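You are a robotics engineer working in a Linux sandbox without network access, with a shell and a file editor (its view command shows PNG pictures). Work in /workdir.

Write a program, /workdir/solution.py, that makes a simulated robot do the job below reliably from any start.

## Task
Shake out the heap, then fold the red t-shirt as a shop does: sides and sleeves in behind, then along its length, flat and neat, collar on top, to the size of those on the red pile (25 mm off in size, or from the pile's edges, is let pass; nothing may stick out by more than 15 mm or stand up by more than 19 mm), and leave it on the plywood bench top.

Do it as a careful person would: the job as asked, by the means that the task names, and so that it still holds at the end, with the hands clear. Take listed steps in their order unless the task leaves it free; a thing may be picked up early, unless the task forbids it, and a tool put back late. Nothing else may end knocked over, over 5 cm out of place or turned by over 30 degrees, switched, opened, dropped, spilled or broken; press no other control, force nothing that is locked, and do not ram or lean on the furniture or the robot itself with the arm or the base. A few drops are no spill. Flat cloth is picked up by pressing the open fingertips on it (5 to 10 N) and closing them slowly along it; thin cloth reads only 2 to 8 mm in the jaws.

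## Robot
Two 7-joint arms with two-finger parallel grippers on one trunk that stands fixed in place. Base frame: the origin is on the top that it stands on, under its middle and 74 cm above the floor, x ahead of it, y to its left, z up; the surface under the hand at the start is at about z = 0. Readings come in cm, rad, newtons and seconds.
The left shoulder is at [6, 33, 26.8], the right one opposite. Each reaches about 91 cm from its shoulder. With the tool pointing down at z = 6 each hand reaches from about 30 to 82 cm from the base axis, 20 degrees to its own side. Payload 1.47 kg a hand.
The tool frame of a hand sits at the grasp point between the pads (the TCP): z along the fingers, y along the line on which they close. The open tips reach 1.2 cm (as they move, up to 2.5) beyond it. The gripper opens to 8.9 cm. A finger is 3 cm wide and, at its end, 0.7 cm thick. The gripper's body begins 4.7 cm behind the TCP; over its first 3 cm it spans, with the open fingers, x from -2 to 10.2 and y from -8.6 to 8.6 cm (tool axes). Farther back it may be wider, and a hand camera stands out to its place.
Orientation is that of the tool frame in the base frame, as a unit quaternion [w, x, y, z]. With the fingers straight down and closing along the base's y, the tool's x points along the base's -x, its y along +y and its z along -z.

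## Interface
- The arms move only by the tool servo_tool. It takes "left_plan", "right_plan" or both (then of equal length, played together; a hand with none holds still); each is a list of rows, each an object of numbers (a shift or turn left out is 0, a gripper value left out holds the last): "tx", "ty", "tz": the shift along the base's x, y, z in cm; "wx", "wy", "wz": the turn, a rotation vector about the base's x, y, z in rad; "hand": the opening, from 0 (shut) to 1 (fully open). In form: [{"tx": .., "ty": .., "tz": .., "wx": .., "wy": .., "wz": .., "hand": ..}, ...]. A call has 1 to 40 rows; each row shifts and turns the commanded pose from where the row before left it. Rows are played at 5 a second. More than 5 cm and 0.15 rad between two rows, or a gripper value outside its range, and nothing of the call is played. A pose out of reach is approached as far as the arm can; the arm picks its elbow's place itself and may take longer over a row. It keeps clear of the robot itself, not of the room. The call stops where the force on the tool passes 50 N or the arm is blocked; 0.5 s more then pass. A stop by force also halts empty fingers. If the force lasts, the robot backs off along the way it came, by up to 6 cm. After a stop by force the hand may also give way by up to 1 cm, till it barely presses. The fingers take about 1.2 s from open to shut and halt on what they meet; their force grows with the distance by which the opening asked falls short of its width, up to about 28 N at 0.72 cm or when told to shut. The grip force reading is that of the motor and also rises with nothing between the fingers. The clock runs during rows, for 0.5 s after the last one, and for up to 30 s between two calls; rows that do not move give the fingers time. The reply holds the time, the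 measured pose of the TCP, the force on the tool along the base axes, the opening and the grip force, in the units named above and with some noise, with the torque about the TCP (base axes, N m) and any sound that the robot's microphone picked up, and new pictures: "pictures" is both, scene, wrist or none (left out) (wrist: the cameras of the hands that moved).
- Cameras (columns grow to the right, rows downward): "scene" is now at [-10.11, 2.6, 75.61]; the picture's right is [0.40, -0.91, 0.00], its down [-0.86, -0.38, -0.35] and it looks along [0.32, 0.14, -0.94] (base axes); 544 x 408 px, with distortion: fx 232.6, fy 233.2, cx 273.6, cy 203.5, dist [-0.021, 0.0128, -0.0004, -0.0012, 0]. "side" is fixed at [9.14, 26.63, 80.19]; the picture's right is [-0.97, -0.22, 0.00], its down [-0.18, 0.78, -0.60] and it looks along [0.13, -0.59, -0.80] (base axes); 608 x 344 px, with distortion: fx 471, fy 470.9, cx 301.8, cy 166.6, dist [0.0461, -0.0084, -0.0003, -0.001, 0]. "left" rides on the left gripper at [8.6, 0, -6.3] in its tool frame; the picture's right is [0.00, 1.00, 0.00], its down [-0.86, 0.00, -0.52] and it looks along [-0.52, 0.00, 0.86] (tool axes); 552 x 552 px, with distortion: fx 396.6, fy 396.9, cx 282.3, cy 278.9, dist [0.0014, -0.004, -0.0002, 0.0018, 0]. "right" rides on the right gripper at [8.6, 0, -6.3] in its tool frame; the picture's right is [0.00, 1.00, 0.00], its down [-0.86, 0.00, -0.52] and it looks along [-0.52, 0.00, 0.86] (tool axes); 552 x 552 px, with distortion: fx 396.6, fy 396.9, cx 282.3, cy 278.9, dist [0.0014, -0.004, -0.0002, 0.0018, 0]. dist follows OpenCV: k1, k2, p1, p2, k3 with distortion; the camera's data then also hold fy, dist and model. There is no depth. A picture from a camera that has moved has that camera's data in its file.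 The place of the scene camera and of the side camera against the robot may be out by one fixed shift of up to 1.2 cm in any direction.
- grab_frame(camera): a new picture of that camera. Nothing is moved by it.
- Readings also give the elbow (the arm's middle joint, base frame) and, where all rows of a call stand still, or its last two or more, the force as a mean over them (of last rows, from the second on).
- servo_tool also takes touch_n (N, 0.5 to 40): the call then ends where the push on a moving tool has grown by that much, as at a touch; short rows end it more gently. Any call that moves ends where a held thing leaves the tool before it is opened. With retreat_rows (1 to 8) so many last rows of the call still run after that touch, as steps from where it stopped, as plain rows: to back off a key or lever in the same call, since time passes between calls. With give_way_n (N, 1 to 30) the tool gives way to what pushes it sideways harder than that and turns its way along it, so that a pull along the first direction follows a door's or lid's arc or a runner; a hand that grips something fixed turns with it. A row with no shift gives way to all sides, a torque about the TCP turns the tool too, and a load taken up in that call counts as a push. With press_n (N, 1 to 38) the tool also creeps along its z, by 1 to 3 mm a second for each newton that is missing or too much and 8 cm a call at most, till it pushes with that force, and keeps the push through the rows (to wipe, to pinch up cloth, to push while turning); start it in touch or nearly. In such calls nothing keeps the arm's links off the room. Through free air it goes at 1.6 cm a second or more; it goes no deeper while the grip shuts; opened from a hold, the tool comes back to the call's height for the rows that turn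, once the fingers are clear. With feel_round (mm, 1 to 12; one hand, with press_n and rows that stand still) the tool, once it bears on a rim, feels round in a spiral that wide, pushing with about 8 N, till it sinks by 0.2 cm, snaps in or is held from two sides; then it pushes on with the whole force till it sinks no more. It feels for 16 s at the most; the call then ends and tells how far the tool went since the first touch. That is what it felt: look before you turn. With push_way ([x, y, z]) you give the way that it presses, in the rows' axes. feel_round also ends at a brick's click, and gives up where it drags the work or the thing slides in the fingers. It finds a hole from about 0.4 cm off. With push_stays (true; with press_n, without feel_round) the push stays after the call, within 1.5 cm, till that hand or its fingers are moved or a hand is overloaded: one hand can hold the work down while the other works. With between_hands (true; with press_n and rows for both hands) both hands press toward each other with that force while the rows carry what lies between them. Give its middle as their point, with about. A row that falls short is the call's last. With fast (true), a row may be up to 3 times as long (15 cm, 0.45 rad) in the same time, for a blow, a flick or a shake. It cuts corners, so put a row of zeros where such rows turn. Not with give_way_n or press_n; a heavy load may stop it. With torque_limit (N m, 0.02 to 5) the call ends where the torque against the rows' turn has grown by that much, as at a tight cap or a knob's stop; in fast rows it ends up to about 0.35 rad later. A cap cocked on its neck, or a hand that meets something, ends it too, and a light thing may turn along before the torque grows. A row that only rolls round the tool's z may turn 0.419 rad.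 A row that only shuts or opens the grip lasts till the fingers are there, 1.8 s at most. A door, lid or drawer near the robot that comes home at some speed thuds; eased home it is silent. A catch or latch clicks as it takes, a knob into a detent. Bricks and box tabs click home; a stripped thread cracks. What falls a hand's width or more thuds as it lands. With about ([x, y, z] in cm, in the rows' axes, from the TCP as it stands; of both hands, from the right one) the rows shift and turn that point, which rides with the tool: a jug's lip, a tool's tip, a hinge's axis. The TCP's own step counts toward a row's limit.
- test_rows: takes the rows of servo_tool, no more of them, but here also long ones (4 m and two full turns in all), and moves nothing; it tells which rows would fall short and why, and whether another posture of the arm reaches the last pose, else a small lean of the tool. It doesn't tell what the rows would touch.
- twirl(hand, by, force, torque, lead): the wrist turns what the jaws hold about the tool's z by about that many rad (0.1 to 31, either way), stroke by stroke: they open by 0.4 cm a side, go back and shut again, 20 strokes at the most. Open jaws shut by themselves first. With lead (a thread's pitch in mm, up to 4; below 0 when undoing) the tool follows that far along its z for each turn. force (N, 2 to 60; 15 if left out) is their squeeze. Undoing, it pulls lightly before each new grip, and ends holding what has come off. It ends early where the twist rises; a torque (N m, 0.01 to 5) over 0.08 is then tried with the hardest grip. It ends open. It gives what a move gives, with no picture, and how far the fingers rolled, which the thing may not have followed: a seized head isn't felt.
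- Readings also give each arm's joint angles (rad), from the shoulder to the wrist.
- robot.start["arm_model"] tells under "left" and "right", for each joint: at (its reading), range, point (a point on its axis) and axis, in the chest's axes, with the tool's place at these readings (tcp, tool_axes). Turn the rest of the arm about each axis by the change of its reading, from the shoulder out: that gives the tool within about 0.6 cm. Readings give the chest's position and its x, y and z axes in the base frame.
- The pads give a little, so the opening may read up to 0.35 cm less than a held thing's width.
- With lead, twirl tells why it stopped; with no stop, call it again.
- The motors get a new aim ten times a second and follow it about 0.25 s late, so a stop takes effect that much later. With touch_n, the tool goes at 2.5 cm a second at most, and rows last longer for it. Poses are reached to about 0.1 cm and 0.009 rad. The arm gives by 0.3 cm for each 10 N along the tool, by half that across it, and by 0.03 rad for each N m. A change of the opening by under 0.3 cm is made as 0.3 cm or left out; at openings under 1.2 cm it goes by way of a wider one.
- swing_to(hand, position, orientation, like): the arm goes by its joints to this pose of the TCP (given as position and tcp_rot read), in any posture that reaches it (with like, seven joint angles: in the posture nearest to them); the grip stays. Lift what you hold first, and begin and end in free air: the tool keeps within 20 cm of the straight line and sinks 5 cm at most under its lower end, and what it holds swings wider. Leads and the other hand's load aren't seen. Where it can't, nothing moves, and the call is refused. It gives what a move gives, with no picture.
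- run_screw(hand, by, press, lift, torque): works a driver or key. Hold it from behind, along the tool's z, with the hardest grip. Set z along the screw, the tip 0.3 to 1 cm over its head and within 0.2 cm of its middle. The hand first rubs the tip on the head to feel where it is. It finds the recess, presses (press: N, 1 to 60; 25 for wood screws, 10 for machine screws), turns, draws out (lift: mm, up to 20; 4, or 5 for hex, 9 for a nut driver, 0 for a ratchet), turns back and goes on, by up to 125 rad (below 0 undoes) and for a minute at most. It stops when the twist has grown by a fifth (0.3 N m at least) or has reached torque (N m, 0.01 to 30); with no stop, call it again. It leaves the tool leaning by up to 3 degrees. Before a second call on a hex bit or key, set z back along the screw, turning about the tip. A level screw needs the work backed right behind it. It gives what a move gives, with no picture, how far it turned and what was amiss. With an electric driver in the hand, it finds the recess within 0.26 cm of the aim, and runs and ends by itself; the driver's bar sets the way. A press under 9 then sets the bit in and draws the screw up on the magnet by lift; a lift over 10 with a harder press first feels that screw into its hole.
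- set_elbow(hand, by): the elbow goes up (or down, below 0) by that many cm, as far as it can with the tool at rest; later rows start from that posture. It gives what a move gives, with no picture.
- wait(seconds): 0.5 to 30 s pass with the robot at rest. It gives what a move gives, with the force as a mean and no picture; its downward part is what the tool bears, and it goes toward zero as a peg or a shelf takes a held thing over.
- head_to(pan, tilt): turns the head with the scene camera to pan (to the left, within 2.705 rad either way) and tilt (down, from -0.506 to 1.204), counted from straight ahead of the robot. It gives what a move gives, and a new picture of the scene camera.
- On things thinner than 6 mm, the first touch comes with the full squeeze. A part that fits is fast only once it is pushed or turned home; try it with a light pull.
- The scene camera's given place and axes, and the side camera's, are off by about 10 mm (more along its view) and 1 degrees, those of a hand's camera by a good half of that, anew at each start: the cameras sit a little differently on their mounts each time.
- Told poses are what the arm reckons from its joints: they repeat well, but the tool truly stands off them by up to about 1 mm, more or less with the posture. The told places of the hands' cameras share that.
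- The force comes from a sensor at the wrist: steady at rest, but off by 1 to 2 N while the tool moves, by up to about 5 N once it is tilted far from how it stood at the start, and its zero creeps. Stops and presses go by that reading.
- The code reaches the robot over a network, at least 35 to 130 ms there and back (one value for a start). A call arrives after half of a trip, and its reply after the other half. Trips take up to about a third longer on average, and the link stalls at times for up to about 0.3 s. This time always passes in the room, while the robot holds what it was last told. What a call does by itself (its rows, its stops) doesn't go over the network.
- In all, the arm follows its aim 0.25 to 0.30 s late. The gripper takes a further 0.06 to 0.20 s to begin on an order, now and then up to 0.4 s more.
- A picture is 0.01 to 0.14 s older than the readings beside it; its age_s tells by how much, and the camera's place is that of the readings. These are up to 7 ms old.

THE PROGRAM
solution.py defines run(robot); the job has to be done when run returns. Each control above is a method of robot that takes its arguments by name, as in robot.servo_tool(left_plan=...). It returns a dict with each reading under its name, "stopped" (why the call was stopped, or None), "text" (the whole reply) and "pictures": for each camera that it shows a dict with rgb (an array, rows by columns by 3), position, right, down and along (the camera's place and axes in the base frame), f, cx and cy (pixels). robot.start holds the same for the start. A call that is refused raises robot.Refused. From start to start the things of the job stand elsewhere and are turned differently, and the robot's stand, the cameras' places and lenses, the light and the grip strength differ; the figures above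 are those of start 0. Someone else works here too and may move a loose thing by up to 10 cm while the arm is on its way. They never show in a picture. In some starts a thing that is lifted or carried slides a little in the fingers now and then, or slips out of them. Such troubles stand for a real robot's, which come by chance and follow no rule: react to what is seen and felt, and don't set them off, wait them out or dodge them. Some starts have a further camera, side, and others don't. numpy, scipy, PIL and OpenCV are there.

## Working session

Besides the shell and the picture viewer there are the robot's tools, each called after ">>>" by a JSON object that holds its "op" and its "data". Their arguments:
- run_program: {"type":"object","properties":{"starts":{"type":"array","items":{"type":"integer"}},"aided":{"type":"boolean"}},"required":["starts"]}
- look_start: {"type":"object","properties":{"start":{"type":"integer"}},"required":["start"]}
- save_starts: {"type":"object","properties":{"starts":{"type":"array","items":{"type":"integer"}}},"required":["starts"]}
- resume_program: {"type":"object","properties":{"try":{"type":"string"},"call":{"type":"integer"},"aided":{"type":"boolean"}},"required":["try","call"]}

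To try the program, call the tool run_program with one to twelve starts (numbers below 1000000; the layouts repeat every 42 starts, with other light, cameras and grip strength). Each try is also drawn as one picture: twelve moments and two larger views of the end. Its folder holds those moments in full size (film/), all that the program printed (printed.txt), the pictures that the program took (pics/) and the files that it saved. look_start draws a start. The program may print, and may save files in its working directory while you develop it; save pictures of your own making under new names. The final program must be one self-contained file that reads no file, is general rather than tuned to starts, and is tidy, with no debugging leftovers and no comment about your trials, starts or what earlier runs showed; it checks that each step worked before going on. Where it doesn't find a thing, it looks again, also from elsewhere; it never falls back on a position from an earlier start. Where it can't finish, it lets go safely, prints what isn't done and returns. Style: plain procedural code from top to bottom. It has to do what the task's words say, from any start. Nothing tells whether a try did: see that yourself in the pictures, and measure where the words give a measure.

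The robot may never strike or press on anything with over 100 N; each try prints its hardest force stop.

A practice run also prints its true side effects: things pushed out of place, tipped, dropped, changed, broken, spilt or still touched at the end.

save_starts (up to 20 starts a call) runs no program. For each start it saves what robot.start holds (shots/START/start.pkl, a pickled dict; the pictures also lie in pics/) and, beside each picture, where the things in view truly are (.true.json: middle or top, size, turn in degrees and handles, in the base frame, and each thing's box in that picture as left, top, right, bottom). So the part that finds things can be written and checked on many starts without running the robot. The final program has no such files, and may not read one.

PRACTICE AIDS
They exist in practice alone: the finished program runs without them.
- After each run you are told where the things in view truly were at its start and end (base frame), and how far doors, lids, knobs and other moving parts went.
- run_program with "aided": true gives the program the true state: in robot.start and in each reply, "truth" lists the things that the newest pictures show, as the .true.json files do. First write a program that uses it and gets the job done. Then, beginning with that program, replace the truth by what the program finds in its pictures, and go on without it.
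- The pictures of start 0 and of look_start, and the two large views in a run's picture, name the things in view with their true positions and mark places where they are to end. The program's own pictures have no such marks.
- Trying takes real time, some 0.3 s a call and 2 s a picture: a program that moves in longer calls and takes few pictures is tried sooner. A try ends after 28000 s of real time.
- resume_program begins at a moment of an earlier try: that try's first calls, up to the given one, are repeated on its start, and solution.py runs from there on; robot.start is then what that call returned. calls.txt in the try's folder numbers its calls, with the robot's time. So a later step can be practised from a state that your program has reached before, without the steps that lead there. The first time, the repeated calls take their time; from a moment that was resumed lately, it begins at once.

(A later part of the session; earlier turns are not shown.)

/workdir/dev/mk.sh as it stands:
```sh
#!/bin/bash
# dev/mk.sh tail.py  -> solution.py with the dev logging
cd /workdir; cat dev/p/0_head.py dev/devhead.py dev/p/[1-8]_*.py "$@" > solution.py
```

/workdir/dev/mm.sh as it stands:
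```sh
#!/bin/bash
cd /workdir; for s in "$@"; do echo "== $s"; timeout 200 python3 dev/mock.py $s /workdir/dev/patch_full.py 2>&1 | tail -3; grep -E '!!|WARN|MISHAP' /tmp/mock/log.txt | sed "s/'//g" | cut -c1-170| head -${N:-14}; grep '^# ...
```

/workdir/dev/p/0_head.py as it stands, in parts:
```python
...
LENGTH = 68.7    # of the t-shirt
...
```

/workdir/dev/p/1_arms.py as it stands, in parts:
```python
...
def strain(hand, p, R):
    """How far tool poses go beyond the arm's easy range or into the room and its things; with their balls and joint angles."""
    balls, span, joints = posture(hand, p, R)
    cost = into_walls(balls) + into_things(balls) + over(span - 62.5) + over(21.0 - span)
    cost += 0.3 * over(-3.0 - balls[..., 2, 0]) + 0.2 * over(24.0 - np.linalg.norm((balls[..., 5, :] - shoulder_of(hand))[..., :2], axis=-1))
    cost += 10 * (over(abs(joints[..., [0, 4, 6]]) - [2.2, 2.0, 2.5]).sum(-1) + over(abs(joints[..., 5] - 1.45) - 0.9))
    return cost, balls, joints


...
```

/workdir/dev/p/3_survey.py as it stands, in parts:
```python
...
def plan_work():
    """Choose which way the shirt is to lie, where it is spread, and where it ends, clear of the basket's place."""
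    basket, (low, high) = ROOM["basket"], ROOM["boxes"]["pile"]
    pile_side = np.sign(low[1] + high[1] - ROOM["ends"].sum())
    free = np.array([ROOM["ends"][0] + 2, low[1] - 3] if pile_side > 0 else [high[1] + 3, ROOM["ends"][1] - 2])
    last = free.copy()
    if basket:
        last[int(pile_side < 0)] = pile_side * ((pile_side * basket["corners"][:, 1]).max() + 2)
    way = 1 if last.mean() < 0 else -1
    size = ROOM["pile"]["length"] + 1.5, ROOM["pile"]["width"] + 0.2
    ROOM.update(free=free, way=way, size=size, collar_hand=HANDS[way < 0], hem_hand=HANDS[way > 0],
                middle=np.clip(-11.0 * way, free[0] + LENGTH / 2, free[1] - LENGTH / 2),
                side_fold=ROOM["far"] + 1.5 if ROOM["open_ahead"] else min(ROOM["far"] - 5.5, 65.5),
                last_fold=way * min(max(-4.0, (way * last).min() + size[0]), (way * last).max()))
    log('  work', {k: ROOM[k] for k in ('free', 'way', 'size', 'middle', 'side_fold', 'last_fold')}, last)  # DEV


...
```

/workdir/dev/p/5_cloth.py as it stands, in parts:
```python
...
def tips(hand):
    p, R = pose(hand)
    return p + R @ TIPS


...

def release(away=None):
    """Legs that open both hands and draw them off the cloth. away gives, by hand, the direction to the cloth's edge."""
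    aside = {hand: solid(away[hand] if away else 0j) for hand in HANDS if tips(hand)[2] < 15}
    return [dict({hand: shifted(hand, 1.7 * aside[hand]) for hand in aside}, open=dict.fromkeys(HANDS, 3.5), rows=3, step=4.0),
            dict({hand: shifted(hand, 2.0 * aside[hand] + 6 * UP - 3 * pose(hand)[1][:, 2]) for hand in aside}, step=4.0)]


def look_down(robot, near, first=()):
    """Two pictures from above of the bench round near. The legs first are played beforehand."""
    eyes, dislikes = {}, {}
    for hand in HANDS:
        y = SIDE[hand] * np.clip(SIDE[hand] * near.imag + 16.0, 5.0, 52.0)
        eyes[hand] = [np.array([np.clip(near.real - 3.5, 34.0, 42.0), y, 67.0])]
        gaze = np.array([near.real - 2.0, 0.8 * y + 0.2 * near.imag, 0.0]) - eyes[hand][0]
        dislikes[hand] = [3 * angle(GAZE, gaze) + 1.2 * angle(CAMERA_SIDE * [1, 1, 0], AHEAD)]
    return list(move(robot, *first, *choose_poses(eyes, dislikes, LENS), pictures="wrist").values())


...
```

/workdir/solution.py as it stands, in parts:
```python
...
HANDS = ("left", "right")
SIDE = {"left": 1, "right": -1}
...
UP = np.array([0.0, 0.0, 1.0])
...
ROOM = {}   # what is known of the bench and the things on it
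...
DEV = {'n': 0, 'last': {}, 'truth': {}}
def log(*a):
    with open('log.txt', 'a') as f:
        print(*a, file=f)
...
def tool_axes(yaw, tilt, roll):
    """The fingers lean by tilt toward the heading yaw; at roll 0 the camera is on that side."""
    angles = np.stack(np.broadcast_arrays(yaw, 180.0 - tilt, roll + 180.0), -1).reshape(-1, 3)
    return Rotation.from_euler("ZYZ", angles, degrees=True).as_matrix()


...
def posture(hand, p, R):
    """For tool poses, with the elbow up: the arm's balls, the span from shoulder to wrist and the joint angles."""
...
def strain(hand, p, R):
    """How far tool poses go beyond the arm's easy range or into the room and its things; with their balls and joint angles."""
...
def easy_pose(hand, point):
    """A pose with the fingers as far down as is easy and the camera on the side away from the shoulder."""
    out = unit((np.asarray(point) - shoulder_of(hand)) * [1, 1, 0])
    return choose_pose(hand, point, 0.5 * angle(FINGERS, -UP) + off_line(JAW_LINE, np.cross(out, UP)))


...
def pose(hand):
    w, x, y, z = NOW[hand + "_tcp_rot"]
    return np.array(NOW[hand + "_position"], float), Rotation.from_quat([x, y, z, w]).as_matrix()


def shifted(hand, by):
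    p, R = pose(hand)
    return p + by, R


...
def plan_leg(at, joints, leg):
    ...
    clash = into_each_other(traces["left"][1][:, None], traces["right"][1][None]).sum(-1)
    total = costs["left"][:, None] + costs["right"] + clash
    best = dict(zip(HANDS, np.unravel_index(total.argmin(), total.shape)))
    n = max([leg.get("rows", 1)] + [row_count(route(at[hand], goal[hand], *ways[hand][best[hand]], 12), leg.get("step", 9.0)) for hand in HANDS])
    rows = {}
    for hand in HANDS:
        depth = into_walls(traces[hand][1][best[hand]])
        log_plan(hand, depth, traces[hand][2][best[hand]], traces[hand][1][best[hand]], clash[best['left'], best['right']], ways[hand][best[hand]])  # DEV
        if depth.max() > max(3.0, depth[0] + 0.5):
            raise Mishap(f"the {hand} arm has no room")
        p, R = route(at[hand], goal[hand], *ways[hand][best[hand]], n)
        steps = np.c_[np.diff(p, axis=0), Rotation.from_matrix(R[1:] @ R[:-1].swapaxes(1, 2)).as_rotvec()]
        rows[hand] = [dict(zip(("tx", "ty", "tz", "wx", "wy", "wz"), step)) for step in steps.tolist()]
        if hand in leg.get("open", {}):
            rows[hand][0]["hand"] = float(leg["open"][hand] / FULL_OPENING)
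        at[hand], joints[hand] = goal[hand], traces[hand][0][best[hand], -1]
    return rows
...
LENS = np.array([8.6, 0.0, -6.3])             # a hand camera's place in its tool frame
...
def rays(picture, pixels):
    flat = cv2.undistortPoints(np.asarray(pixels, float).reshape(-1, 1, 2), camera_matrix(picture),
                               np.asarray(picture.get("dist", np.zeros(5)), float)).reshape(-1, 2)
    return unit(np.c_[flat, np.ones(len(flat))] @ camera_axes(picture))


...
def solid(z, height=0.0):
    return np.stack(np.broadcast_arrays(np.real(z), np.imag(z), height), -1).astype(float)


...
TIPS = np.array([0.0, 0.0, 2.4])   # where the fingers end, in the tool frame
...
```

```bash
cd /workdir; python3 - <<'EOF'
s=open('dev/p/5_cloth.py').read()
old=s[s.index("def release(away=None):"):s.index("def look_down")]
new='''def release(away=None):
    """Legs that open both hands and draw them off the cloth. away gives, by hand, the direction to the cloth's edge."""
    aside = {hand: solid(away[hand] if away else 0j) for hand in HANDS if tips(hand)[2] < 15}
    crossed = {hand: easy_pose(hand, (tips(hand)[0] - 2.0, 5.0 * SIDE[hand], 22.0)) for hand in aside if SIDE[hand] * tips(hand)[1] < -12}
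    return [dict({hand: shifted(hand, 1.7 * aside[hand]) for hand in aside}, open=dict.fromkeys(HANDS, 3.5), rows=3, step=4.0),
            dict({hand: shifted(hand, 2.0 * aside[hand] + 6 * UP - 3 * pose(hand)[1][:, 2]) for hand in aside}, step=4.0)] + [crossed] * len(crossed)


'''
s=s.replace(old,new)
open('dev/p/5_cloth.py','w').write(s)
EOF
export OPENBLAS_NUM_THREADS=1; dev/mk.sh dev/x_full.py; N=12 dev/mm.sh 17 19 11 39 5
python3 - <<'EOF'
import pickle,numpy as np
src=open('/workdir/solution.py').read()
import os; os.chdir('/tmp/mock'); exec(src)
f=open('calls.pkl','rb'); cs=[]
while True:
    try: cs.append(pickle.load(f))
    except EOFError: break
for c in cs[-60:]:
    if 'look_down' in c['tag'] and 'rows' in c['tag']:
        for h in HANDS:
            p=np.array(c[h+'_position']); R=Rotation.from_quat(np.roll(c[h+'_tcp_rot'],-1)).as_matrix()
            pic=dict(position=p+R@LENS,right=R@[0,1,0],down=R@[-.86,0,-.52],along=R@[-.52,0,.86],f=396.6,cx=282,cy=279)
            r=rays(pic,[[0,0],[552,0],[552,552],[0,552],[282,0],[282,320]])
            print(h,np.round(pic['position']),np.round((pic['position']-r*pic['position'][2]/r[:,2:])[:,:2]).tolist())
EOF
```

```text
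== 17
#24 [    2 cpu 1.9] 48.1 11rows pinch<pick_up<shake_out  WARN {r walls: 1.2} 
  !! {right farwall: (0.1, 2)} of 9
#49 [    8 cpu 8.1] 120.2 9rows fold_length<g  WARN {r walls: 0.6} 
MISHAP the left arm has no room
#53 [    8 cpu 8.5] 130.5 17rows look_down<find_shirt  WARN {l clash: 2.3, r clash: 2.3, l walls: 3.0, l short: 47.6} 
#65 [   11 cpu 11.6] 164.2 5rows shake<shake_out<g  WARN {l short: 3.1} 
#68 [   12 cpu 12.3] 173.3 14rows look_down<find_shirt  WARN {l short: 2.6} 
  !! {right farwall: (0.4, 3)} of 9
#83 [   14 cpu 14.5] 213.4 9rows fold_length<g  WARN {r walls: 0.9} 
  !! {arms: (0.5, 5)} of 17
#87 [   15 cpu 14.8] 223.5 17rows look_down<find_shirt  WARN {l clash: 4.9, r clash: 4.9} 
#101 [   15 cpu 15.5] 249.2 4rows look_closely<look_closely<find_basket   
== 19
  !! {left backwall: (0.6, 8)} of 12
#37 [    5 cpu 4.8] 87.9 12rows pinch<turn_over<g  WARN {l walls: 0.6} 
#48 [    7 cpu 7.0] 118.1 8rows fold_length<g  WARN {l clash: 2.3, r clash: 2.3} 
  !! {arms: (1.1, 5)} of 19
#51 [    7 cpu 7.3] 126.7 19rows look_down<find_shirt  WARN {l clash: 5.2, r clash: 5.2} 
#65 [    8 cpu 8.0] 152.8 4rows look_closely<look_closely<find_basket   
== 11
#15 [    1 cpu 1.0] 29.0 13rows carry_basket<move_basket  WARN {l heap/10: 3.2} 
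#16 [    1 cpu 1.0] 29.8 1rows carry_basket<move_basket  WARN {l heap/10: 3.2} 
#17 [    1 cpu 1.1] 34.6 21rows carry_basket<move_basket  WARN {l heap/12: 1.0} 
#42 [    6 cpu 6.5] 101.9 13rows look_down<find_shirt  WARN {l short: 4.1} 
  !! {arms: (0.3, 5)} of 17
#54 [    8 cpu 8.2] 132.0 17rows look_down<find_shirt  WARN {l clash: 4.9, r clash: 4.9, r short: 2.9} 
#68 [    8 cpu 8.8] 159.5 4rows look_closely<look_closely<find_basket   
== 39
  !! {right backwall: (1.7, 6)} of 34
#27 [    3 cpu 2.8] 57.4 34rows look_at<take_lowest<shake_out  WARN {r walls: 1.8} 
#39 [    5 cpu 5.0] 89.4 16rows look_down<find_shirt  WARN {r short: 2.8} 
  !! {arms: (0.4, 5)} of 17
#56 [    7 cpu 7.6] 134.0 17rows look_down<find_shirt  WARN {l clash: 3.6, r clash: 3.6} 
#66 [    8 cpu 8.1] 154.5 20rows carry_basket<move_basket  WARN {r short: 3.2} 
#71 [    8 cpu 8.3] 162.2 4rows look_closely<look_closely<find_basket   
== 5
#27 [    3 cpu 2.9] 57.7 8rows pinch<take_lowest<shake_out  WARN {l basket/12: 2.0} 
#28 [    3 cpu 2.9] 59.1 4rows pinch<take_lowest<shake_out  WARN {l basket/12: 2.0} 
#29 [    4 cpu 3.8] 65.9 31rows look_at<take_lowest<shake_out  WARN {l basket/12: 2.0} 
#33 [    4 cpu 4.5] 75.5 22rows shake<shake_out<g  WARN {r short: 2.9} 
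#34 [    4 cpu 4.5] 77.1 5rows shake<shake_out<g  WARN {r short: 8.2} 
#37 [    5 cpu 5.3] 86.2 16rows look_down<find_shirt  WARN {r short: 4.0} 
#54 [    8 cpu 7.8] 130.2 17rows look_down<find_shirt  WARN {l clash: 2.1, r clash: 2.1} 
#67 [    8 cpu 8.4] 153.2 4rows look_closely<look_closely<find_basket   
left [34.  5. 67.] [[64.0, 47.0], [64.0, -36.0], [-35.0, -49.0], [-35.0, 61.0], [64.0, 5.0], [13.0, 5.0]]
right [ 34. -41.  67.] [[53.0, 11.0], [52.0, -69.0], [-50.0, -93.0], [-73.0, 42.0], [52.0, -33.0], [1.0, -33.0]]
left [39.  5. 67.] [[64.0, 31.0], [68.0, -53.0], [-52.0, -72.0], [-26.0, 47.0], [66.0, -7.0], [15.0, -6.0]]
right [ 40. -46.  67.] [[69.0, -4.0], [69.0, -87.0], [-29.0, -100.0], [-29.0, 10.0], [69.0, -46.0], [19.0, -46.0]]
left [36.  5. 67.] [[66.0, 47.0], [66.0, -36.0], [-33.0, -49.0], [-33.0, 61.0], [66.0, 5.0], [15.0, 5.0]]
right [ 36. -43.  67.] [[64.0, 18.0], [61.0, -68.0], [-29.0, -83.0], [-56.0, 38.0], [62.0, -30.0], [12.0, -32.0]]
left [40.  5. 67.] [[70.0, 47.0], [70.0, -36.0], [-29.0, -49.0], [-29.0, 61.0], [70.0, 5.0], [19.0, 5.0]]
right [ 40. -43.  67.] [[70.0, -0.0], [70.0, -83.0], [-29.0, -96.0], [-29.0, 13.0], [70.0, -43.0], [19.0, -43.0]]
left [42.  5. 67.] [[72.0, 47.0], [72.0, -36.0], [-27.0, -49.0], [-27.0, 61.0], [72.0, 5.0], [21.0, 5.0]]
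right [ 42. -34.  67.] [[62.0, 6.0], [62.0, -73.0], [-46.0, -96.0], [-46.0, 30.0], [62.0, -34.0], [12.0, -34.0]]
```

```bash
cd /workdir; export OPENBLAS_NUM_THREADS=1; sed -i 's/dislikes\[hand\] = \[3 \* angle(GAZE, gaze)/dislikes[hand] = [6 * angle(GAZE, gaze)/' dev/p/5_cloth.py; dev/mk.sh dev/x_full.py; cp solution.py /tmp/sol_dbg.py; python3 - <<'EOF'
s=open('/tmp/sol_dbg.py').read()
s=s.replace("        if depth.max() > max(3.0","        if DEV['n'] in (52,53): log('LEG',hand,at[hand][0],goal[hand][0],'way',ways[hand][best[hand]],'short',traces[hand][2][best[hand]],'q',traces[hand][0][best[hand]][-1],'clash',clash[best['left'],best['right']])\n        if depth.max() > max(3.0")
open('/tmp/sol_dbg.py','w').write(s)
EOF
SOL=/tmp/sol_dbg.py N=1 dev/mm.sh 17; grep -B3 -A3 LEG /tmp/mock/log.txt | cut -c1-260
```

```text
== 17
#24 [    1 cpu 1.7] 48.1 11rows pinch<pick_up<shake_out  WARN {r walls: 1.2} 
#66 [    8 cpu 8.3] 155.3 4rows look_closely<look_closely<find_basket   
== done package
#52 [    7 cpu 7.5] 126.5 set_elbow look_down<find_shirt   
    r [59.67, -31.32, 3.48] F [0.0, 0.0, 0.0] w 0.4/25 q [-0.4, 0.6, 0.1, 1.9, 1.1, 1.0, -1.9] el [26, -40, 48] off 2 tilt 52
LEG left [ 37.5 -30.1   4.4] [ 37.5 -31.8   4.4] way (array([0., 0., 0.]), 0) short [0.1 0.1] q [ 1.2  1.2 -0.2  0.6  0.2  1.3  1.1] clash 0.0
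LEG right [ 59.7 -31.3   3.5] [ 59.7 -33.    3.5] way (array([0., 0., 0.]), 0) short [0. 0.] q [-0.4  0.6  0.1  1.9  1.1  1.  -1.9] clash 0.0
LEG left [ 37.5 -31.8   4.4] [ 37.5 -32.1  13.4] way (array([0., 0., 0.]), 0) short [0.1 0.3 0.7] q [ 1.1  1.3 -0.2  0.2  0.2  1.6  1.1] clash 2.2699329308597367
LEG right [ 59.7 -33.    3.5] [ 59.1 -35.6  11.3] way (array([0., 0., 0.]), 0) short [0.1 0.1 0.1] q [-0.4  0.5  0.1  1.9  1.   1.1 -1.8] clash 2.2699329308597367
LEG left [ 37.5 -32.1  13.4] [35.5  5.  22. ] way (array([13.,  0.,  0.]), 0) short [ 0.2  1.9  8.7 20.9 37.9 24.5 47.1 30.  11.   1.2  0.4  0.5] q [ 1.1 -0.2 -0.3  2.3 -0.1  1.1  0.1] clash 0.0
LEG right [ 59.1 -35.6  11.3] [ 59.1 -35.6  11.3] way (array([0., 0., 0.]), 0) short [0. 0. 0. 0. 0. 0. 0. 0. 0. 0. 0. 0.] q [-0.4  0.5  0.1  1.9  1.   1.1 -1.8] clash 0.0
LEG left [35.5  5.  22. ] [37.   5.  57.6] way (array([0., 0., 0.]), 0) short [0.2 0.2 0.2 0.1 0.1 0.1 0.1 0.1 0.2 0.2 0.2] q [ 1.  -0.2 -0.   1.4 -0.4  1.7  0.9] clash 0.0
LEG right [ 59.1 -35.6  11.3] [ 38.5 -36.4  57.6] way (array([0., 0., 0.]), 0) short [0.3 0.3 0.3 0.3 0.3 0.3 0.3 0.3 0.3 0.4 0.4] q [-0.5 -0.4  0.   1.5  0.4  1.9 -1.1] clash 0.0
#53 [    7 cpu 7.7] 130.9 19rows look_down<find_shirt  WARN {'l clash': 2.3, 'r clash': 2.3, 'l walls': 2.1, 'l short': 47.1} 
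    l [37.01, 4.97, 57.59] F [0.0, 0.0, 0.0] w 3.5/0 q [0.8, -0.2, 0.1, 1.4, -0.3, 1.7, 0.8] el [5, 33, 57] off 1 tilt 26
    r [38.49, -36.45, 57.6] F [0.0, 0.0, 0.0] w 3.5/0 q [-0.5, -0.4, 0.0, 1.5, 0.4, 1.9, -1.1] el [0, -30, 56] off 0 tilt 26
```

```bash
cd /workdir; export OPENBLAS_NUM_THREADS=1; sed -i 's/over(span - 62.5) + over(21.0 - span)/0.1 * over(span - 57.0) + over(span - 62.5) + over(21.0 - span)/' dev/p/1_arms.py; dev/mk.sh dev/x_full.py; N=8 dev/mm.sh 0 1 2 17 19 11 39 5 15 21 23 6
```

```text
== 0
#24 [    1 cpu 1.8] 48.3 11rows pinch<pick_up<shake_out  WARN {r walls: 1.1} 
#38 [    5 cpu 5.2] 90.6 12rows pinch<turn_over<g  WARN {r walls: 0.5} 
#66 [    8 cpu 8.4] 153.3 4rows look_closely<look_closely<find_basket   
== 1
#41 [    6 cpu 5.9] 101.9 26rows lay<turn_over<g  WARN {r short: 3.8} 
#48 [    6 cpu 6.7] 118.0 13rows look_down<find_shirt  WARN {r short: 4.0} 
#68 [    8 cpu 8.5] 159.9 4rows look_closely<look_closely<find_basket   
== 2
#15 [    1 cpu 1.0] 29.2 13rows carry_basket<move_basket  WARN {r heap/11: 3.0} 
#16 [    1 cpu 1.0] 30.0 1rows carry_basket<move_basket  WARN {r heap/11: 3.0} 
#17 [    1 cpu 1.2] 35.6 25rows carry_basket<move_basket  WARN {r heap/11: 3.0} 
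#38 [    5 cpu 5.1] 90.0 12rows pinch<turn_over<g  WARN {r walls: 0.9} 
#66 [    8 cpu 8.3] 154.5 4rows look_closely<look_closely<find_basket   
== 17
#24 [    2 cpu 1.9] 48.1 11rows pinch<pick_up<shake_out  WARN {r walls: 1.2} 
#38 [    5 cpu 5.3] 90.4 12rows pinch<turn_over<g  WARN {r walls: 1.1} 
#47 [    7 cpu 6.9] 114.7 12rows look_down<find_shirt  WARN {r short: 7.0} 
  !! {right farwall: (0.4, 3)} of 7
#50 [    7 cpu 7.5] 121.3 7rows fold_length<g  WARN {r walls: 0.9} 
#67 [    8 cpu 8.5] 155.2 4rows look_closely<look_closely<find_basket   
== 19
  !! {arms: (0.9, 5)} of 21
#51 [    7 cpu 7.8] 127.7 21rows look_down<find_shirt  WARN {l clash: 4.5, r clash: 4.5} 
#65 [    8 cpu 8.5] 153.2 4rows look_closely<look_closely<find_basket   
== 11
#15 [    1 cpu 1.0] 29.0 13rows carry_basket<move_basket  WARN {l heap/10: 3.2} 
#16 [    1 cpu 1.0] 29.8 1rows carry_basket<move_basket  WARN {l heap/10: 3.2} 
#17 [    1 cpu 1.1] 34.6 21rows carry_basket<move_basket  WARN {l heap/12: 1.0} 
  !! {left backwall: (0.9, 8)} of 12
#37 [    5 cpu 5.2] 89.1 12rows pinch<turn_over<g  WARN {l walls: 1.1} 
#43 [    6 cpu 6.7] 107.5 7rows fold_near_side<g  WARN {l basket/10: 1.2} 
  !! {arms: (0.4, 6)} of 7
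#48 [    7 cpu 7.4] 119.1 7rows fold_length<g  WARN {l clash: 4.2, r clash: 4.2} 
#65 [    8 cpu 8.3] 152.0 4rows look_closely<look_closely<find_basket   
== 39
#40 [    5 cpu 5.3] 91.7 16rows look_down<find_shirt  WARN {r short: 3.3} 
#57 [    8 cpu 8.1] 136.5 17rows look_down<find_shirt  WARN {l clash: 2.8, r clash: 2.8} 
#71 [    8 cpu 8.8] 161.4 4rows look_closely<look_closely<find_basket   
== 5
#28 [    3 cpu 3.1] 59.4 8rows pinch<take_lowest<shake_out  WARN {l basket/12: 2.0} 
#29 [    3 cpu 3.2] 60.8 4rows pinch<take_lowest<shake_out  WARN {l basket/12: 2.0} 
#30 [    4 cpu 4.1] 67.2 29rows look_at<take_lowest<shake_out  WARN {l basket/12: 2.0} 
#69 [    9 cpu 9.3] 153.4 4rows look_closely<look_closely<find_basket   
== 15
#38 [    5 cpu 5.6] 89.8 12rows pinch<turn_over<g  WARN {r walls: 0.9} 
#49 [    7 cpu 7.4] 117.7 6rows pinch<fold_length<g  WARN {r short: 8.0} 
MISHAP the right arm has no room
#51 [    7 cpu 7.8] 120.7 set_elbow look_down<find_shirt  WARN {r walls: 6.2, r short: 56.2} 
MISHAP the right arm has no room
#52 [    8 cpu 7.9] 122.2 set_elbow look_down<find_shirt  WARN {r short: 59.3, r walls: 6.2} 
MISHAP the right arm has no room
#53 [    8 cpu 7.9] 123.7 set_elbow look_down<find_shirt  WARN {r short: 59.3, r walls: 6.2} 
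#87 [    8 cpu 8.8] 174.7 set_elbow look_down<find_shirt  WARN {'r short': 59.3, 'r walls': 6.2} 
== 21
#66 [    8 cpu 8.6] 152.7 4rows look_closely<look_closely<find_basket   
== 23
  !! {left sidewall: (0.3, 8)} of 36
#28 [    3 cpu 3.0] 59.4 8rows pinch<take_lowest<shake_out  WARN {l pile/12: 1.3} 
#29 [    3 cpu 3.1] 60.8 4rows pinch<take_lowest<shake_out  WARN {l pile/12: 1.3} 
#30 [    4 cpu 3.9] 67.0 28rows look_at<take_lowest<shake_out  WARN {l pile/12: 1.3} 
  !! {arms: (0.1, 6)} of 10
#44 [    6 cpu 6.8] 104.6 10rows pinch<fold_near_side<g  WARN {l clash: 2.4, r clash: 2.4} 
  !! {left sidewall: (0.5, 3)} of 5
  !! {left sidewall: (0.4, 0)} of 4
#70 [    9 cpu 9.0] 160.3 4rows look_closely<look_closely<find_basket   
== 6
#28 [    3 cpu 3.1] 59.0 8rows pinch<take_lowest<shake_out  WARN {l basket/12: 2.5} 
#29 [    3 cpu 3.1] 60.4 4rows pinch<take_lowest<shake_out  WARN {l basket/12: 2.5} 
#30 [    4 cpu 4.0] 66.6 28rows look_at<take_lowest<shake_out  WARN {l basket/12: 2.5} 
#68 [    9 cpu 8.9] 151.9 4rows look_closely<look_closely<find_basket   
```

```bash
cd /workdir; export OPENBLAS_NUM_THREADS=1; N=1 dev/mm.sh 15 >/dev/null; grep work /tmp/mock/log.txt; grep -n -B8 -A16 'done strip' /tmp/mock/log.txt | cut -c1-190 | head -50; python3 -c "
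import pickle;s=pickle.load(open('shots/15/start.pkl','rb'));print(s['arm_model']['right']['range'])"
```

```text
  work {'free': array([-36.7,  40. ]), 'way': 1, 'size': (np.float64(38.699993727315686), np.float64(28.799993070227906)), 'middle': np.float64(-2.375021362304686), 'side_fold': 65.5, 'last_fold': np.float64(1.9749723650109985)} [-36.7   2.3]
137-    r [30.63, -35.36, 3.46] F [0.0, 0.0, 0.0] w 0.4/25 q [0.6, -0.2, -0.5, 2.8, -0.6, 0.7, -0.5] el [7, -35, 56] off 2 tilt 20
138-  flaps {'left': np.float64(16.927634693419463), 'right': np.float64(5.982392760231086)} sleeve 49.9 51.2
139-#45 [    7 cpu 7.0] 108.3 6rows fold_near_side<g   
140-    l [35.36, 13.4, 11.27] F [0.0, 0.0, 0.0] w 0.4/25 q [0.6, -0.2, -0.1, 2.6, -0.0, 0.7, -1.0] el [6, 34, 57] off 0 tilt 0
141-    r [35.92, -36.42, 6.51] F [0.0, 0.0, 0.0] w 0.4/25 q [0.6, -0.3, -0.7, 2.8, -0.4, 0.6, -1.4] el [4, -39, 56] off 6 tilt 0
142-#46 [    7 cpu 7.1] 110.1 6rows fold_near_side<g   
143-    l [53.14, 13.79, 3.91] F [0.0, 0.0, 0.0] w 0.4/25 q [0.5, 0.4, -0.1, 2.1, 0.1, 0.6, -1.2] el [21, 25, 51] off 1 tilt 0
144-    r [42.22, -36.81, 3.9] F [0.0, 0.0, 0.0] w 0.4/25 q [0.7, 0.1, -0.8, 2.6, 0.1, 0.5, -1.8] el [13, -32, 56] off 2 tilt 0
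145:== done strip
146-#47 [    7 cpu 7.2] 113.1 12rows look_down<find_shirt   
147-    l [36.07, 13.61, 58.15] F [0.0, 0.0, 0.0] w 3.5/0 q [0.5, -0.3, 0.1, 1.4, -0.2, 1.8, 0.6] el [1, 35, 56] off 2 tilt 20
148-    r [36.07, -18.39, 58.14] F [0.0, 0.0, 0.0] w 3.5/0 q [0.4, -0.4, 0.1, 1.5, -0.1, 1.8, 0.5] el [-1, -35, 56] off 2 tilt 20
149-#48 [    7 cpu 7.3] 115.9 11rows pinch<fold_length<g   
150-    l [39.83, 27.05, 3.31] F [0.0, 0.0, 0.0] w 5.0/0 q [0.4, 0.1, -0.3, 2.5, 0.3, 0.7, 0.4] el [14, 31, 55] off 1 tilt 13
151-    r [62.23, 27.69, 3.54] F [0.0, 0.0, 0.0] w 5.0/0 q [0.8, 1.5, 0.1, 0.3, -0.1, 0.9, 0.1] el [26, -11, 24] off 2 tilt 26
152-#49 [    7 cpu 7.4] 117.7 6rows pinch<fold_length<g  WARN {'r short': 8.0} 
153-    l [39.83, 24.55, 3.31] F [0.0, 0.0, 0.0] w 0.4/25 q [0.4, 0.1, -0.2, 2.5, 0.3, 0.7, 0.5] el [14, 31, 55] off 1 tilt 13
154-    r [62.23, 25.19, 3.54] F [0.0, 0.0, 0.0] w 0.4/25 q [0.8, 1.7, 0.0, -0.0, -0.1, 1.0, 0.0] el [25, -12, 18] off 14 tilt 26
155-  strip 68.8 28.5 arm 32.1 drag 9.0 rise 0.0
156-#50 [    7 cpu 7.8] 119.2 set_elbow fold_length<g   
157-MISHAP the right arm has no room
158-#51 [    8 cpu 7.8] 120.7 set_elbow look_down<find_shirt  WARN {'r walls': 6.2, 'r short': 56.2} 
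159-MISHAP the right arm has no room
160-#52 [    8 cpu 7.9] 122.2 set_elbow look_down<find_shirt  WARN {'r short': 59.3, 'r walls': 6.2} 
161-MISHAP the right arm has no room
[[-3.05433, 3.05433], [-2.02458, 2.05949], [-3.05433, 3.05433], [-0.05236, 3.15905], [-3.05433, 3.05433], [-1.65806, 3.10669], [-3.05433, 3.05433]]
```

```bash
cd /workdir; export OPENBLAS_NUM_THREADS=1; cat > /tmp/q1.py <<'EOF'
import os; os.chdir('/tmp/mock'); exec(open('/workdir/solution.py').read())
ROOM.update(low=np.array([-32,-96,-.5]),high=np.array([72.5,100,200]),boxes={'pole': (np.array([-12., -4, 0]), np.array([6., 4, 80]))})
for P in ([62,27.7,.7],[62,22,.7],[59,27.7,.7]):
  print(P)
  for yaw in (0,15,30):
    for tilt in (13,20,26,39,52):
        R=tool_axes(yaw,tilt,0)[0]; p=np.array(P)-R@TIPS
        c,b,j=strain('right',p,R); print(yaw,tilt,round(float(c),2),round(float(posture('right',p,R)[1]),1),j)
EOF
python3 /tmp/q1.py
```

```text
[62, 27.7, 0.7]
0 13 10.39 71.1 [ 0.9  1.4  0.   0.5 -0.2  1.2  0.9]
0 20 7.96 69.2 [ 0.9  1.4  0.   0.5 -0.3  1.1  1. ]
0 26 6.43 67.8 [ 0.9  1.4 -0.   0.5 -0.4  1.   1.1]
0 39 3.85 65.5 [ 1.   1.5 -0.   0.5 -0.7  0.9  1.3]
0 52 2.53 64.3 [ 1.   1.4  0.   0.7 -1.1  0.8  1.7]
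15 13 9.01 70.1 [ 0.9  1.4  0.   0.5 -0.1  1.1  0.7]
15 20 6.26 67.7 [ 0.9  1.4 -0.   0.5 -0.2  1.   0.7]
15 26 4.28 65.9 [ 0.9  1.4 -0.   0.5 -0.3  0.9  0.8]
15 39 1.19 63.1 [ 0.9  1.2  0.   0.9 -0.8  0.6  1.2]
15 52 0.93 61.9 [ 0.9  1.2  0.   1.  -1.3  0.5  1.7]
30 13 8.13 69.4 [ 0.8  1.4  0.   0.5 -0.1  1.1  0.4]
30 20 5.16 66.7 [ 0.9  1.4 -0.   0.5 -0.1  0.9  0.4]
30 26 2.89 64.6 [ 0.9  1.4  0.   0.6 -0.2  0.8  0.5]
30 39 2.7 61.5 [ 0.8  1.2  0.   1.  -0.7  0.3  0.9]
30 52 3.69 61.2 [ 0.8  1.2  0.   1.1 -1.5  0.2  1.7]
[62, 22, 0.7]
0 13 5.66 66.8 [ 0.8  1.4  0.   0.5 -0.2  1.2  0.9]
0 20 3.12 64.8 [ 0.9  1.4  0.   0.5 -0.3  1.1  1. ]
0 26 1.59 63.4 [ 0.9  1.2  0.   0.8 -0.5  0.9  1.1]
0 39 0.44 61.4 [ 0.9  1.1  0.   1.1 -0.9  0.7  1.5]
0 52 0.34 60.4 [ 0.9  1.1  0.   1.1 -1.3  0.7  1.9]
15 13 4.34 65.8 [ 0.8  1.4  0.   0.5 -0.1  1.1  0.6]
15 20 1.54 63.4 [ 0.8  1.2  0.   0.8 -0.3  0.8  0.7]
15 26 0.46 61.6 [ 0.8  1.1  0.   1.  -0.4  0.6  0.8]
15 39 1.49 59.3 [ 0.8  1.   0.   1.2 -0.9  0.4  1.4]
15 52 1.23 58.6 [ 0.8  1.   0.   1.3 -1.6  0.4  2. ]
30 13 3.53 65.2 [ 0.8  1.4  0.   0.5 -0.1  1.1  0.3]
30 20 0.55 62.5 [ 0.8  1.1  0.   0.9 -0.1  0.7  0.4]
30 26 0.82 60.4 [ 0.8  1.1  0.   1.1 -0.2  0.5  0.5]
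30 39 3.7 58.0 [ 0.8  1.   0.   1.3 -0.9  0.2  1. ]
30 52 3.81 58.7 [ 0.7  1.   0.   1.3 -1.9  0.2  2.1]
[59, 27.7, 0.7]
0 13 7.92 69.2 [ 0.9  1.4  0.   0.5 -0.2  1.2  1. ]
0 20 5.98 67.4 [ 0.9  1.4  0.   0.5 -0.3  1.1  1. ]
0 26 4.51 66.1 [ 1.   1.4 -0.   0.5 -0.4  1.   1.1]
0 39 2.21 64.0 [ 1.   1.3  0.   0.7 -0.8  0.9  1.4]
0 52 1.14 63.0 [ 1.   1.3  0.   0.9 -1.2  0.8  1.8]
15 13 6.76 68.1 [ 0.9  1.4  0.   0.5 -0.1  1.1  0.7]
15 20 4.22 65.8 [ 0.9  1.4 -0.   0.5 -0.2  1.   0.8]
15 26 2.32 64.1 [ 0.9  1.3  0.   0.7 -0.4  0.8  0.9]
15 39 0.53 61.6 [ 0.9  1.1  0.   1.  -0.8  0.5  1.3]
15 52 0.62 60.5 [ 0.9  1.1  0.   1.1 -1.4  0.5  1.8]
30 13 5.98 67.4 [ 0.9  1.4  0.   0.5 -0.1  1.1  0.4]
30 20 3.04 64.8 [ 0.9  1.4  0.   0.5 -0.2  0.9  0.4]
30 26 0.84 62.8 [ 0.9  1.2  0.   0.9 -0.3  0.6  0.5]
30 39 2.85 60.0 [ 0.9  1.1  0.   1.2 -0.8  0.3  1. ]
30 52 3.25 59.9 [ 0.8  1.1  0.   1.2 -1.7  0.3  1.9]
```

```bash
cd /workdir; export OPENBLAS_NUM_THREADS=1; python3 - <<'EOF'
s=open('dev/p/3_survey.py').read()
old=s[s.index("    ROOM.update(free=free, way=way"):s.index("    log('  work'")]
new='''    middle = np.clip(-11.0 * way, free[0] + LENGTH / 2, free[1] - LENGTH / 2)
    within_reach = 9.0 + np.sqrt(81.0 ** 2 - min(63.0 + way * middle, 62.0) ** 2)
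    ROOM.update(free=free, way=way, size=size, collar_hand=HANDS[way < 0], hem_hand=HANDS[way > 0], middle=middle,
                side_fold=ROOM["far"] + 1.5 if ROOM["open_ahead"] else min(ROOM["far"] - 5.5, 65.5, within_reach),
                last_fold=way * min(max(-4.0, (way * last).min() + size[0]), (way * last).max()))
'''
s=s.replace(old,new)
open('dev/p/3_survey.py','w').write(s)
EOF
sed -i 's/0.1 \* over(span - 57.0) + over(span - 62.5)/0.1 * over(span - 57.0) + 2 * over(span - 62.5)/' dev/p/1_arms.py; dev/mk.sh dev/x_full.py; nproc; for s in $(seq 0 41); do N=30 dev/mm.sh $s | grep -E '==|MISHAP|!!|short: [1-9][0-9]|Error' | head -5; grep work /tmp/mock/log.txt | sed 's/np.float64//g; s/\(\.[0-9]\)[0-9]*/\1/g' | cut -c1-150; done
```

```text
2
== 0
  work {'free': array([-43.7,  45. ]), 'way': 1, 'size': ((38.6), (28.7)), 'middle': (-9.3), 'side_fold': 65.5, 'last_fold': -4.0} [-43.7   7.8]
== 1
  work {'free': array([-49.4,  40. ]), 'way': 1, 'size': ((38.6), (28.7)), 'middle': (-11.0), 'side_fold': 65.5, 'last_fold': -4.0} [-49.4  13.4]
== 2
  work {'free': array([-47.7,  40. ]), 'way': 1, 'size': ((38.6), (28.8)), 'middle': (-11.0), 'side_fold': 65.5, 'last_fold': -4.0} [-47.7   0.8]
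== 3
  work {'free': array([-50.4,  40. ]), 'way': 1, 'size': ((38.7), (28.7)), 'middle': (-11.0), 'side_fold': 65.5, 'last_fold': -4.0} [-50.4  10.9]
== 4
  work {'free': array([-45.6,  40. ]), 'way': 1, 'size': ((38.6), (28.8)), 'middle': (-11.0), 'side_fold': 65.5, 'last_fold': -4.0} [-45.6  -3. ]
== 5
  work {'free': array([-75. ,   7.7]), 'way': 1, 'size': ((38.6), (28.7)), 'middle': (-26.6), 'side_fold': 61.5, 'last_fold': (1.0)} [-37.7   7.7]
== 6
  work {'free': array([-75. ,   2.7]), 'way': 1, 'size': ((38.7), (28.7)), 'middle': (-31.6), 'side_fold': 61.5, 'last_fold': (0.8)} [-37.9   2.7]
== 7
#27 [    3 cpu 3.0] 58.0 32rows look_at<take_lowest<shake_out  WARN {r short: 14.8} 
  work {'free': array([-43.8,  40. ]), 'way': 1, 'size': ((38.6), (28.8)), 'middle': (-9.4), 'side_fold': 65.5, 'last_fold': -4.0} [-43.8  -0.4]
== 8
  work {'free': array([-46.8,  40. ]), 'way': 1, 'size': ((38.7), (28.7)), 'middle': (-11.0), 'side_fold': 65.5, 'last_fold': -4.0} [-46.8   0.1]
== 9
  work {'free': array([-44.,  40.]), 'way': 1, 'size': ((38.6), (28.8)), 'middle': (-9.6), 'side_fold': 65.5, 'last_fold': -4.0} [-44.   12.2]
== 10
#27 [    3 cpu 3.0] 58.2 33rows look_at<take_lowest<shake_out  WARN {r short: 11.5} 
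  work {'free': array([-46.5,  40. ]), 'way': 1, 'size': ((38.7), (28.7)), 'middle': (-11.0), 'side_fold': 65.5, 'last_fold': -4.0} [-46.5   3.3]
== 11
  !! {left backwall: (0.9, 8)} of 12
  work {'free': array([-45. ,  42.4]), 'way': -1, 'size': ((38.6), (28.7)), 'middle': (8.0), 'side_fold': 61.5, 'last_fold': (3.7)} [-4.2 42.4]
== 12
  work {'free': array([-43.7,  45. ]), 'way': 1, 'size': ((38.6), (28.7)), 'middle': (-9.3), 'side_fold': 65.5, 'last_fold': -4.0} [-43.7  16.5]
== 13
  !! {right farwall: (0.3, 0)} of 7
  work {'free': array([-44.3,  40. ]), 'way': 1, 'size': ((38.6), (28.8)), 'middle': (-9.9), 'side_fold': 65.5, 'last_fold': -4.0} [-44.3   2.4]
== 14
  work {'free': array([-48.1,  40. ]), 'way': 1, 'size': ((38.7), (28.8)), 'middle': (-11.0), 'side_fold': 65.5, 'last_fold': -4.0} [-48.1  -0. ]
== 15
  !! {right farwall: (1.2, 26)} of 27
  !! {right farwall: (1.2, 5)} of 16
  !! {arms: (0.4, 5)} of 21
  work {'free': array([-36.7,  40. ]), 'way': 1, 'size': ((38.6), (28.7)), 'middle': (-2.3), 'side_fold': (62.7), 'last_fold': (1.9)} [-36.7   2.3]
== 16
  work {'free': array([-75. ,  14.6]), 'way': 1, 'size': ((38.6), (28.8)), 'middle': (-19.7), 'side_fold': 61.5, 'last_fold': (-2.6)} [-41.4  14.6]
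== 17
  !! {right farwall: (0.1, 0)} of 7
  work {'free': array([-36.3,  40. ]), 'way': 1, 'size': ((38.6), (28.8)), 'middle': (-1.9), 'side_fold': (62.1), 'last_fold': (2.4)} [-36.3   4.9]
== 18
  !! {right farwall: (0.3, 0)} of 8
  work {'free': array([-50.4,  40. ]), 'way': 1, 'size': ((38.7), (28.8)), 'middle': (-11.0), 'side_fold': 65.5, 'last_fold': -4.0} [-50.4   7.6]
== 19
  !! {arms: (0.9, 5)} of 21
  work {'free': array([-45. ,  38.9]), 'way': -1, 'size': ((38.7), (28.8)), 'middle': (4.5), 'side_fold': 61.5, 'last_fold': (0.1)} [-10.6  38.9]
== 20
  work {'free': array([-43.7,  45. ]), 'way': 1, 'size': ((38.6), (28.7)), 'middle': (-9.3), 'side_fold': 65.5, 'last_fold': -4.0} [-43.7   9.3]
== 21
  work {'free': array([-47.7,  40. ]), 'way': 1, 'size': ((38.7), (28.8)), 'middle': (-11.0), 'side_fold': 65.5, 'last_fold': -4.0} [-47.7  -0.3]
== 22
  work {'free': array([-46.1,  40. ]), 'way': 1, 'size': ((38.7), (28.7)), 'middle': (-11.0), 'side_fold': 65.5, 'last_fold': -4.0} [-46.1  -0.7]
== 23
  !! {left sidewall: (0.3, 8)} of 36
  !! {arms: (0.1, 6)} of 10
  !! {left sidewall: (0.5, 3)} of 5
  !! {left sidewall: (0.4, 0)} of 4
  work {'free': array([-85. ,  -1.1]), 'way': 1, 'size': ((38.7), (28.7)), 'middle': (-35.4), 'side_fold': 61.5, 'last_fold': -4.0} [-44.5  -1.1]
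== 24
  !! {right farwall: (0.3, 0)} of 7
  work {'free': array([-50.2,  40. ]), 'way': 1, 'size': ((38.6), (28.7)), 'middle': (-11.0), 'side_fold': 65.5, 'last_fold': -4.0} [-50.2   1.1]
== 25
  !! {arms: (1.7, 5)} of 21
  work {'free': array([-65. ,  17.7]), 'way': 1, 'size': ((38.6), (28.7)), 'middle': (-16.6), 'side_fold': 61.5, 'last_fold': (-0.3)} [-39.1  17.7]
== 26
  !! {left farwall: (0.5, 25)} of 26
  !! {left farwall: (0.5, 2)} of 13
  work {'free': array([-42.7,  40. ]), 'way': 1, 'size': ((38.6), (28.8)), 'middle': (-8.3), 'side_fold': 65.5, 'last_fold': -4.0} [-42.7   2.8]
== 27
  !! {left farwall: (0.3, 25), right farwall: (0.2, 25)} of 26
  !! {left farwall: (0.3, 0), right farwall: (0.2, 2)} of 13
  !! {arms: (0.6, 5)} of 19
  work {'free': array([-38.7,  50. ]), 'way': 1, 'size': ((38.6), (28.7)), 'middle': (-4.3), 'side_fold': (64.8), 'last_fold': (-7.6e-06)} [-38.7  12.
== 28
  work {'free': array([-43.5,  40. ]), 'way': 1, 'size': ((38.7), (28.7)), 'middle': (-9.1), 'side_fold': 65.5, 'last_fold': -4.0} [-43.5   6.7]
== 29
  !! {right farwall: (0.3, 0)} of 7
  work {'free': array([-44.8,  40. ]), 'way': 1, 'size': ((38.6), (28.8)), 'middle': (-10.4), 'side_fold': 65.5, 'last_fold': -4.0} [-44.8   8.5]
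== 30
  !! {right farwall: (0.3, 0)} of 8
  work {'free': array([-43.6,  40. ]), 'way': 1, 'size': ((38.7), (28.8)), 'middle': (-9.2), 'side_fold': 65.5, 'last_fold': -4.0} [-43.6  10.4]
== 31
  work {'free': array([-48.7,  40. ]), 'way': 1, 'size': ((38.6), (28.8)), 'middle': (-11.0), 'side_fold': 65.5, 'last_fold': -4.0} [-48.7  15.2]
== 32
  !! {right farwall: (0.3, 0)} of 7
  work {'free': array([-50.2,  40. ]), 'way': 1, 'size': ((38.7), (28.8)), 'middle': (-11.0), 'side_fold': 65.5, 'last_fold': -4.0} [-50.2   5. ]
== 33
  work {'free': array([-46.1,  40. ]), 'way': 1, 'size': ((38.6), (28.8)), 'middle': (-11.0), 'side_fold': 65.5, 'last_fold': -4.0} [-46.1  -2.7]
== 34
  !! {left farwall: (0.5, 25)} of 26
  !! {left farwall: (0.5, 2)} of 13
  !! {right farwall: (1.2, 3)} of 8
  work {'free': array([-41.4,  40. ]), 'way': 1, 'size': ((38.6), (28.7)), 'middle': (-7.0), 'side_fold': 65.5, 'last_fold': (-2.6)} [-41.4   7.2]
== 35
  work {'free': array([-44.4,  40. ]), 'way': 1, 'size': ((38.6), (28.7)), 'middle': (-10.0), 'side_fold': 65.5, 'last_fold': -4.0} [-44.4   8.7]
== 36
  work {'free': array([-46.2,  40. ]), 'way': 1, 'size': ((38.7), (28.8)), 'middle': (-11.0), 'side_fold': 65.5, 'last_fold': -4.0} [-46.2  12.1]
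== 37
  !! {arms: (0.7, 5)} of 20
  work {'free': array([-65. ,  17.7]), 'way': 1, 'size': ((38.6), (28.7)), 'middle': (-16.6), 'side_fold': 61.5, 'last_fold': (4.5)} [-34.1  17.7]
== 38
  work {'free': array([-39.5,  45. ]), 'way': 1, 'size': ((38.6), (28.7)), 'middle': (-5.1), 'side_fold': 65.5, 'last_fold': (-0.7)} [-39.5   7.7]
== 39
  work {'free': array([-75. ,  11.9]), 'way': 1, 'size': ((38.6), (28.8)), 'middle': (-22.4), 'side_fold': 61.5, 'last_fold': -4.0} [-43.8  11.9]
== 40
  !! {right farwall: (0.3, 7)} of 8
  !! {right farwall: (0.3, 1)} of 8
  work {'free': array([-37.4,  45. ]), 'way': 1, 'size': ((38.7), (28.7)), 'middle': (-3.0), 'side_fold': (63.4), 'last_fold': (1.3)} [-37.4  13.1]
== 41
  work {'free': array([-43.7,  45. ]), 'way': 1, 'size': ((38.6), (28.7)), 'middle': (-9.3), 'side_fold': 65.5, 'last_fold': -4.0} [-43.7  10. ]
```

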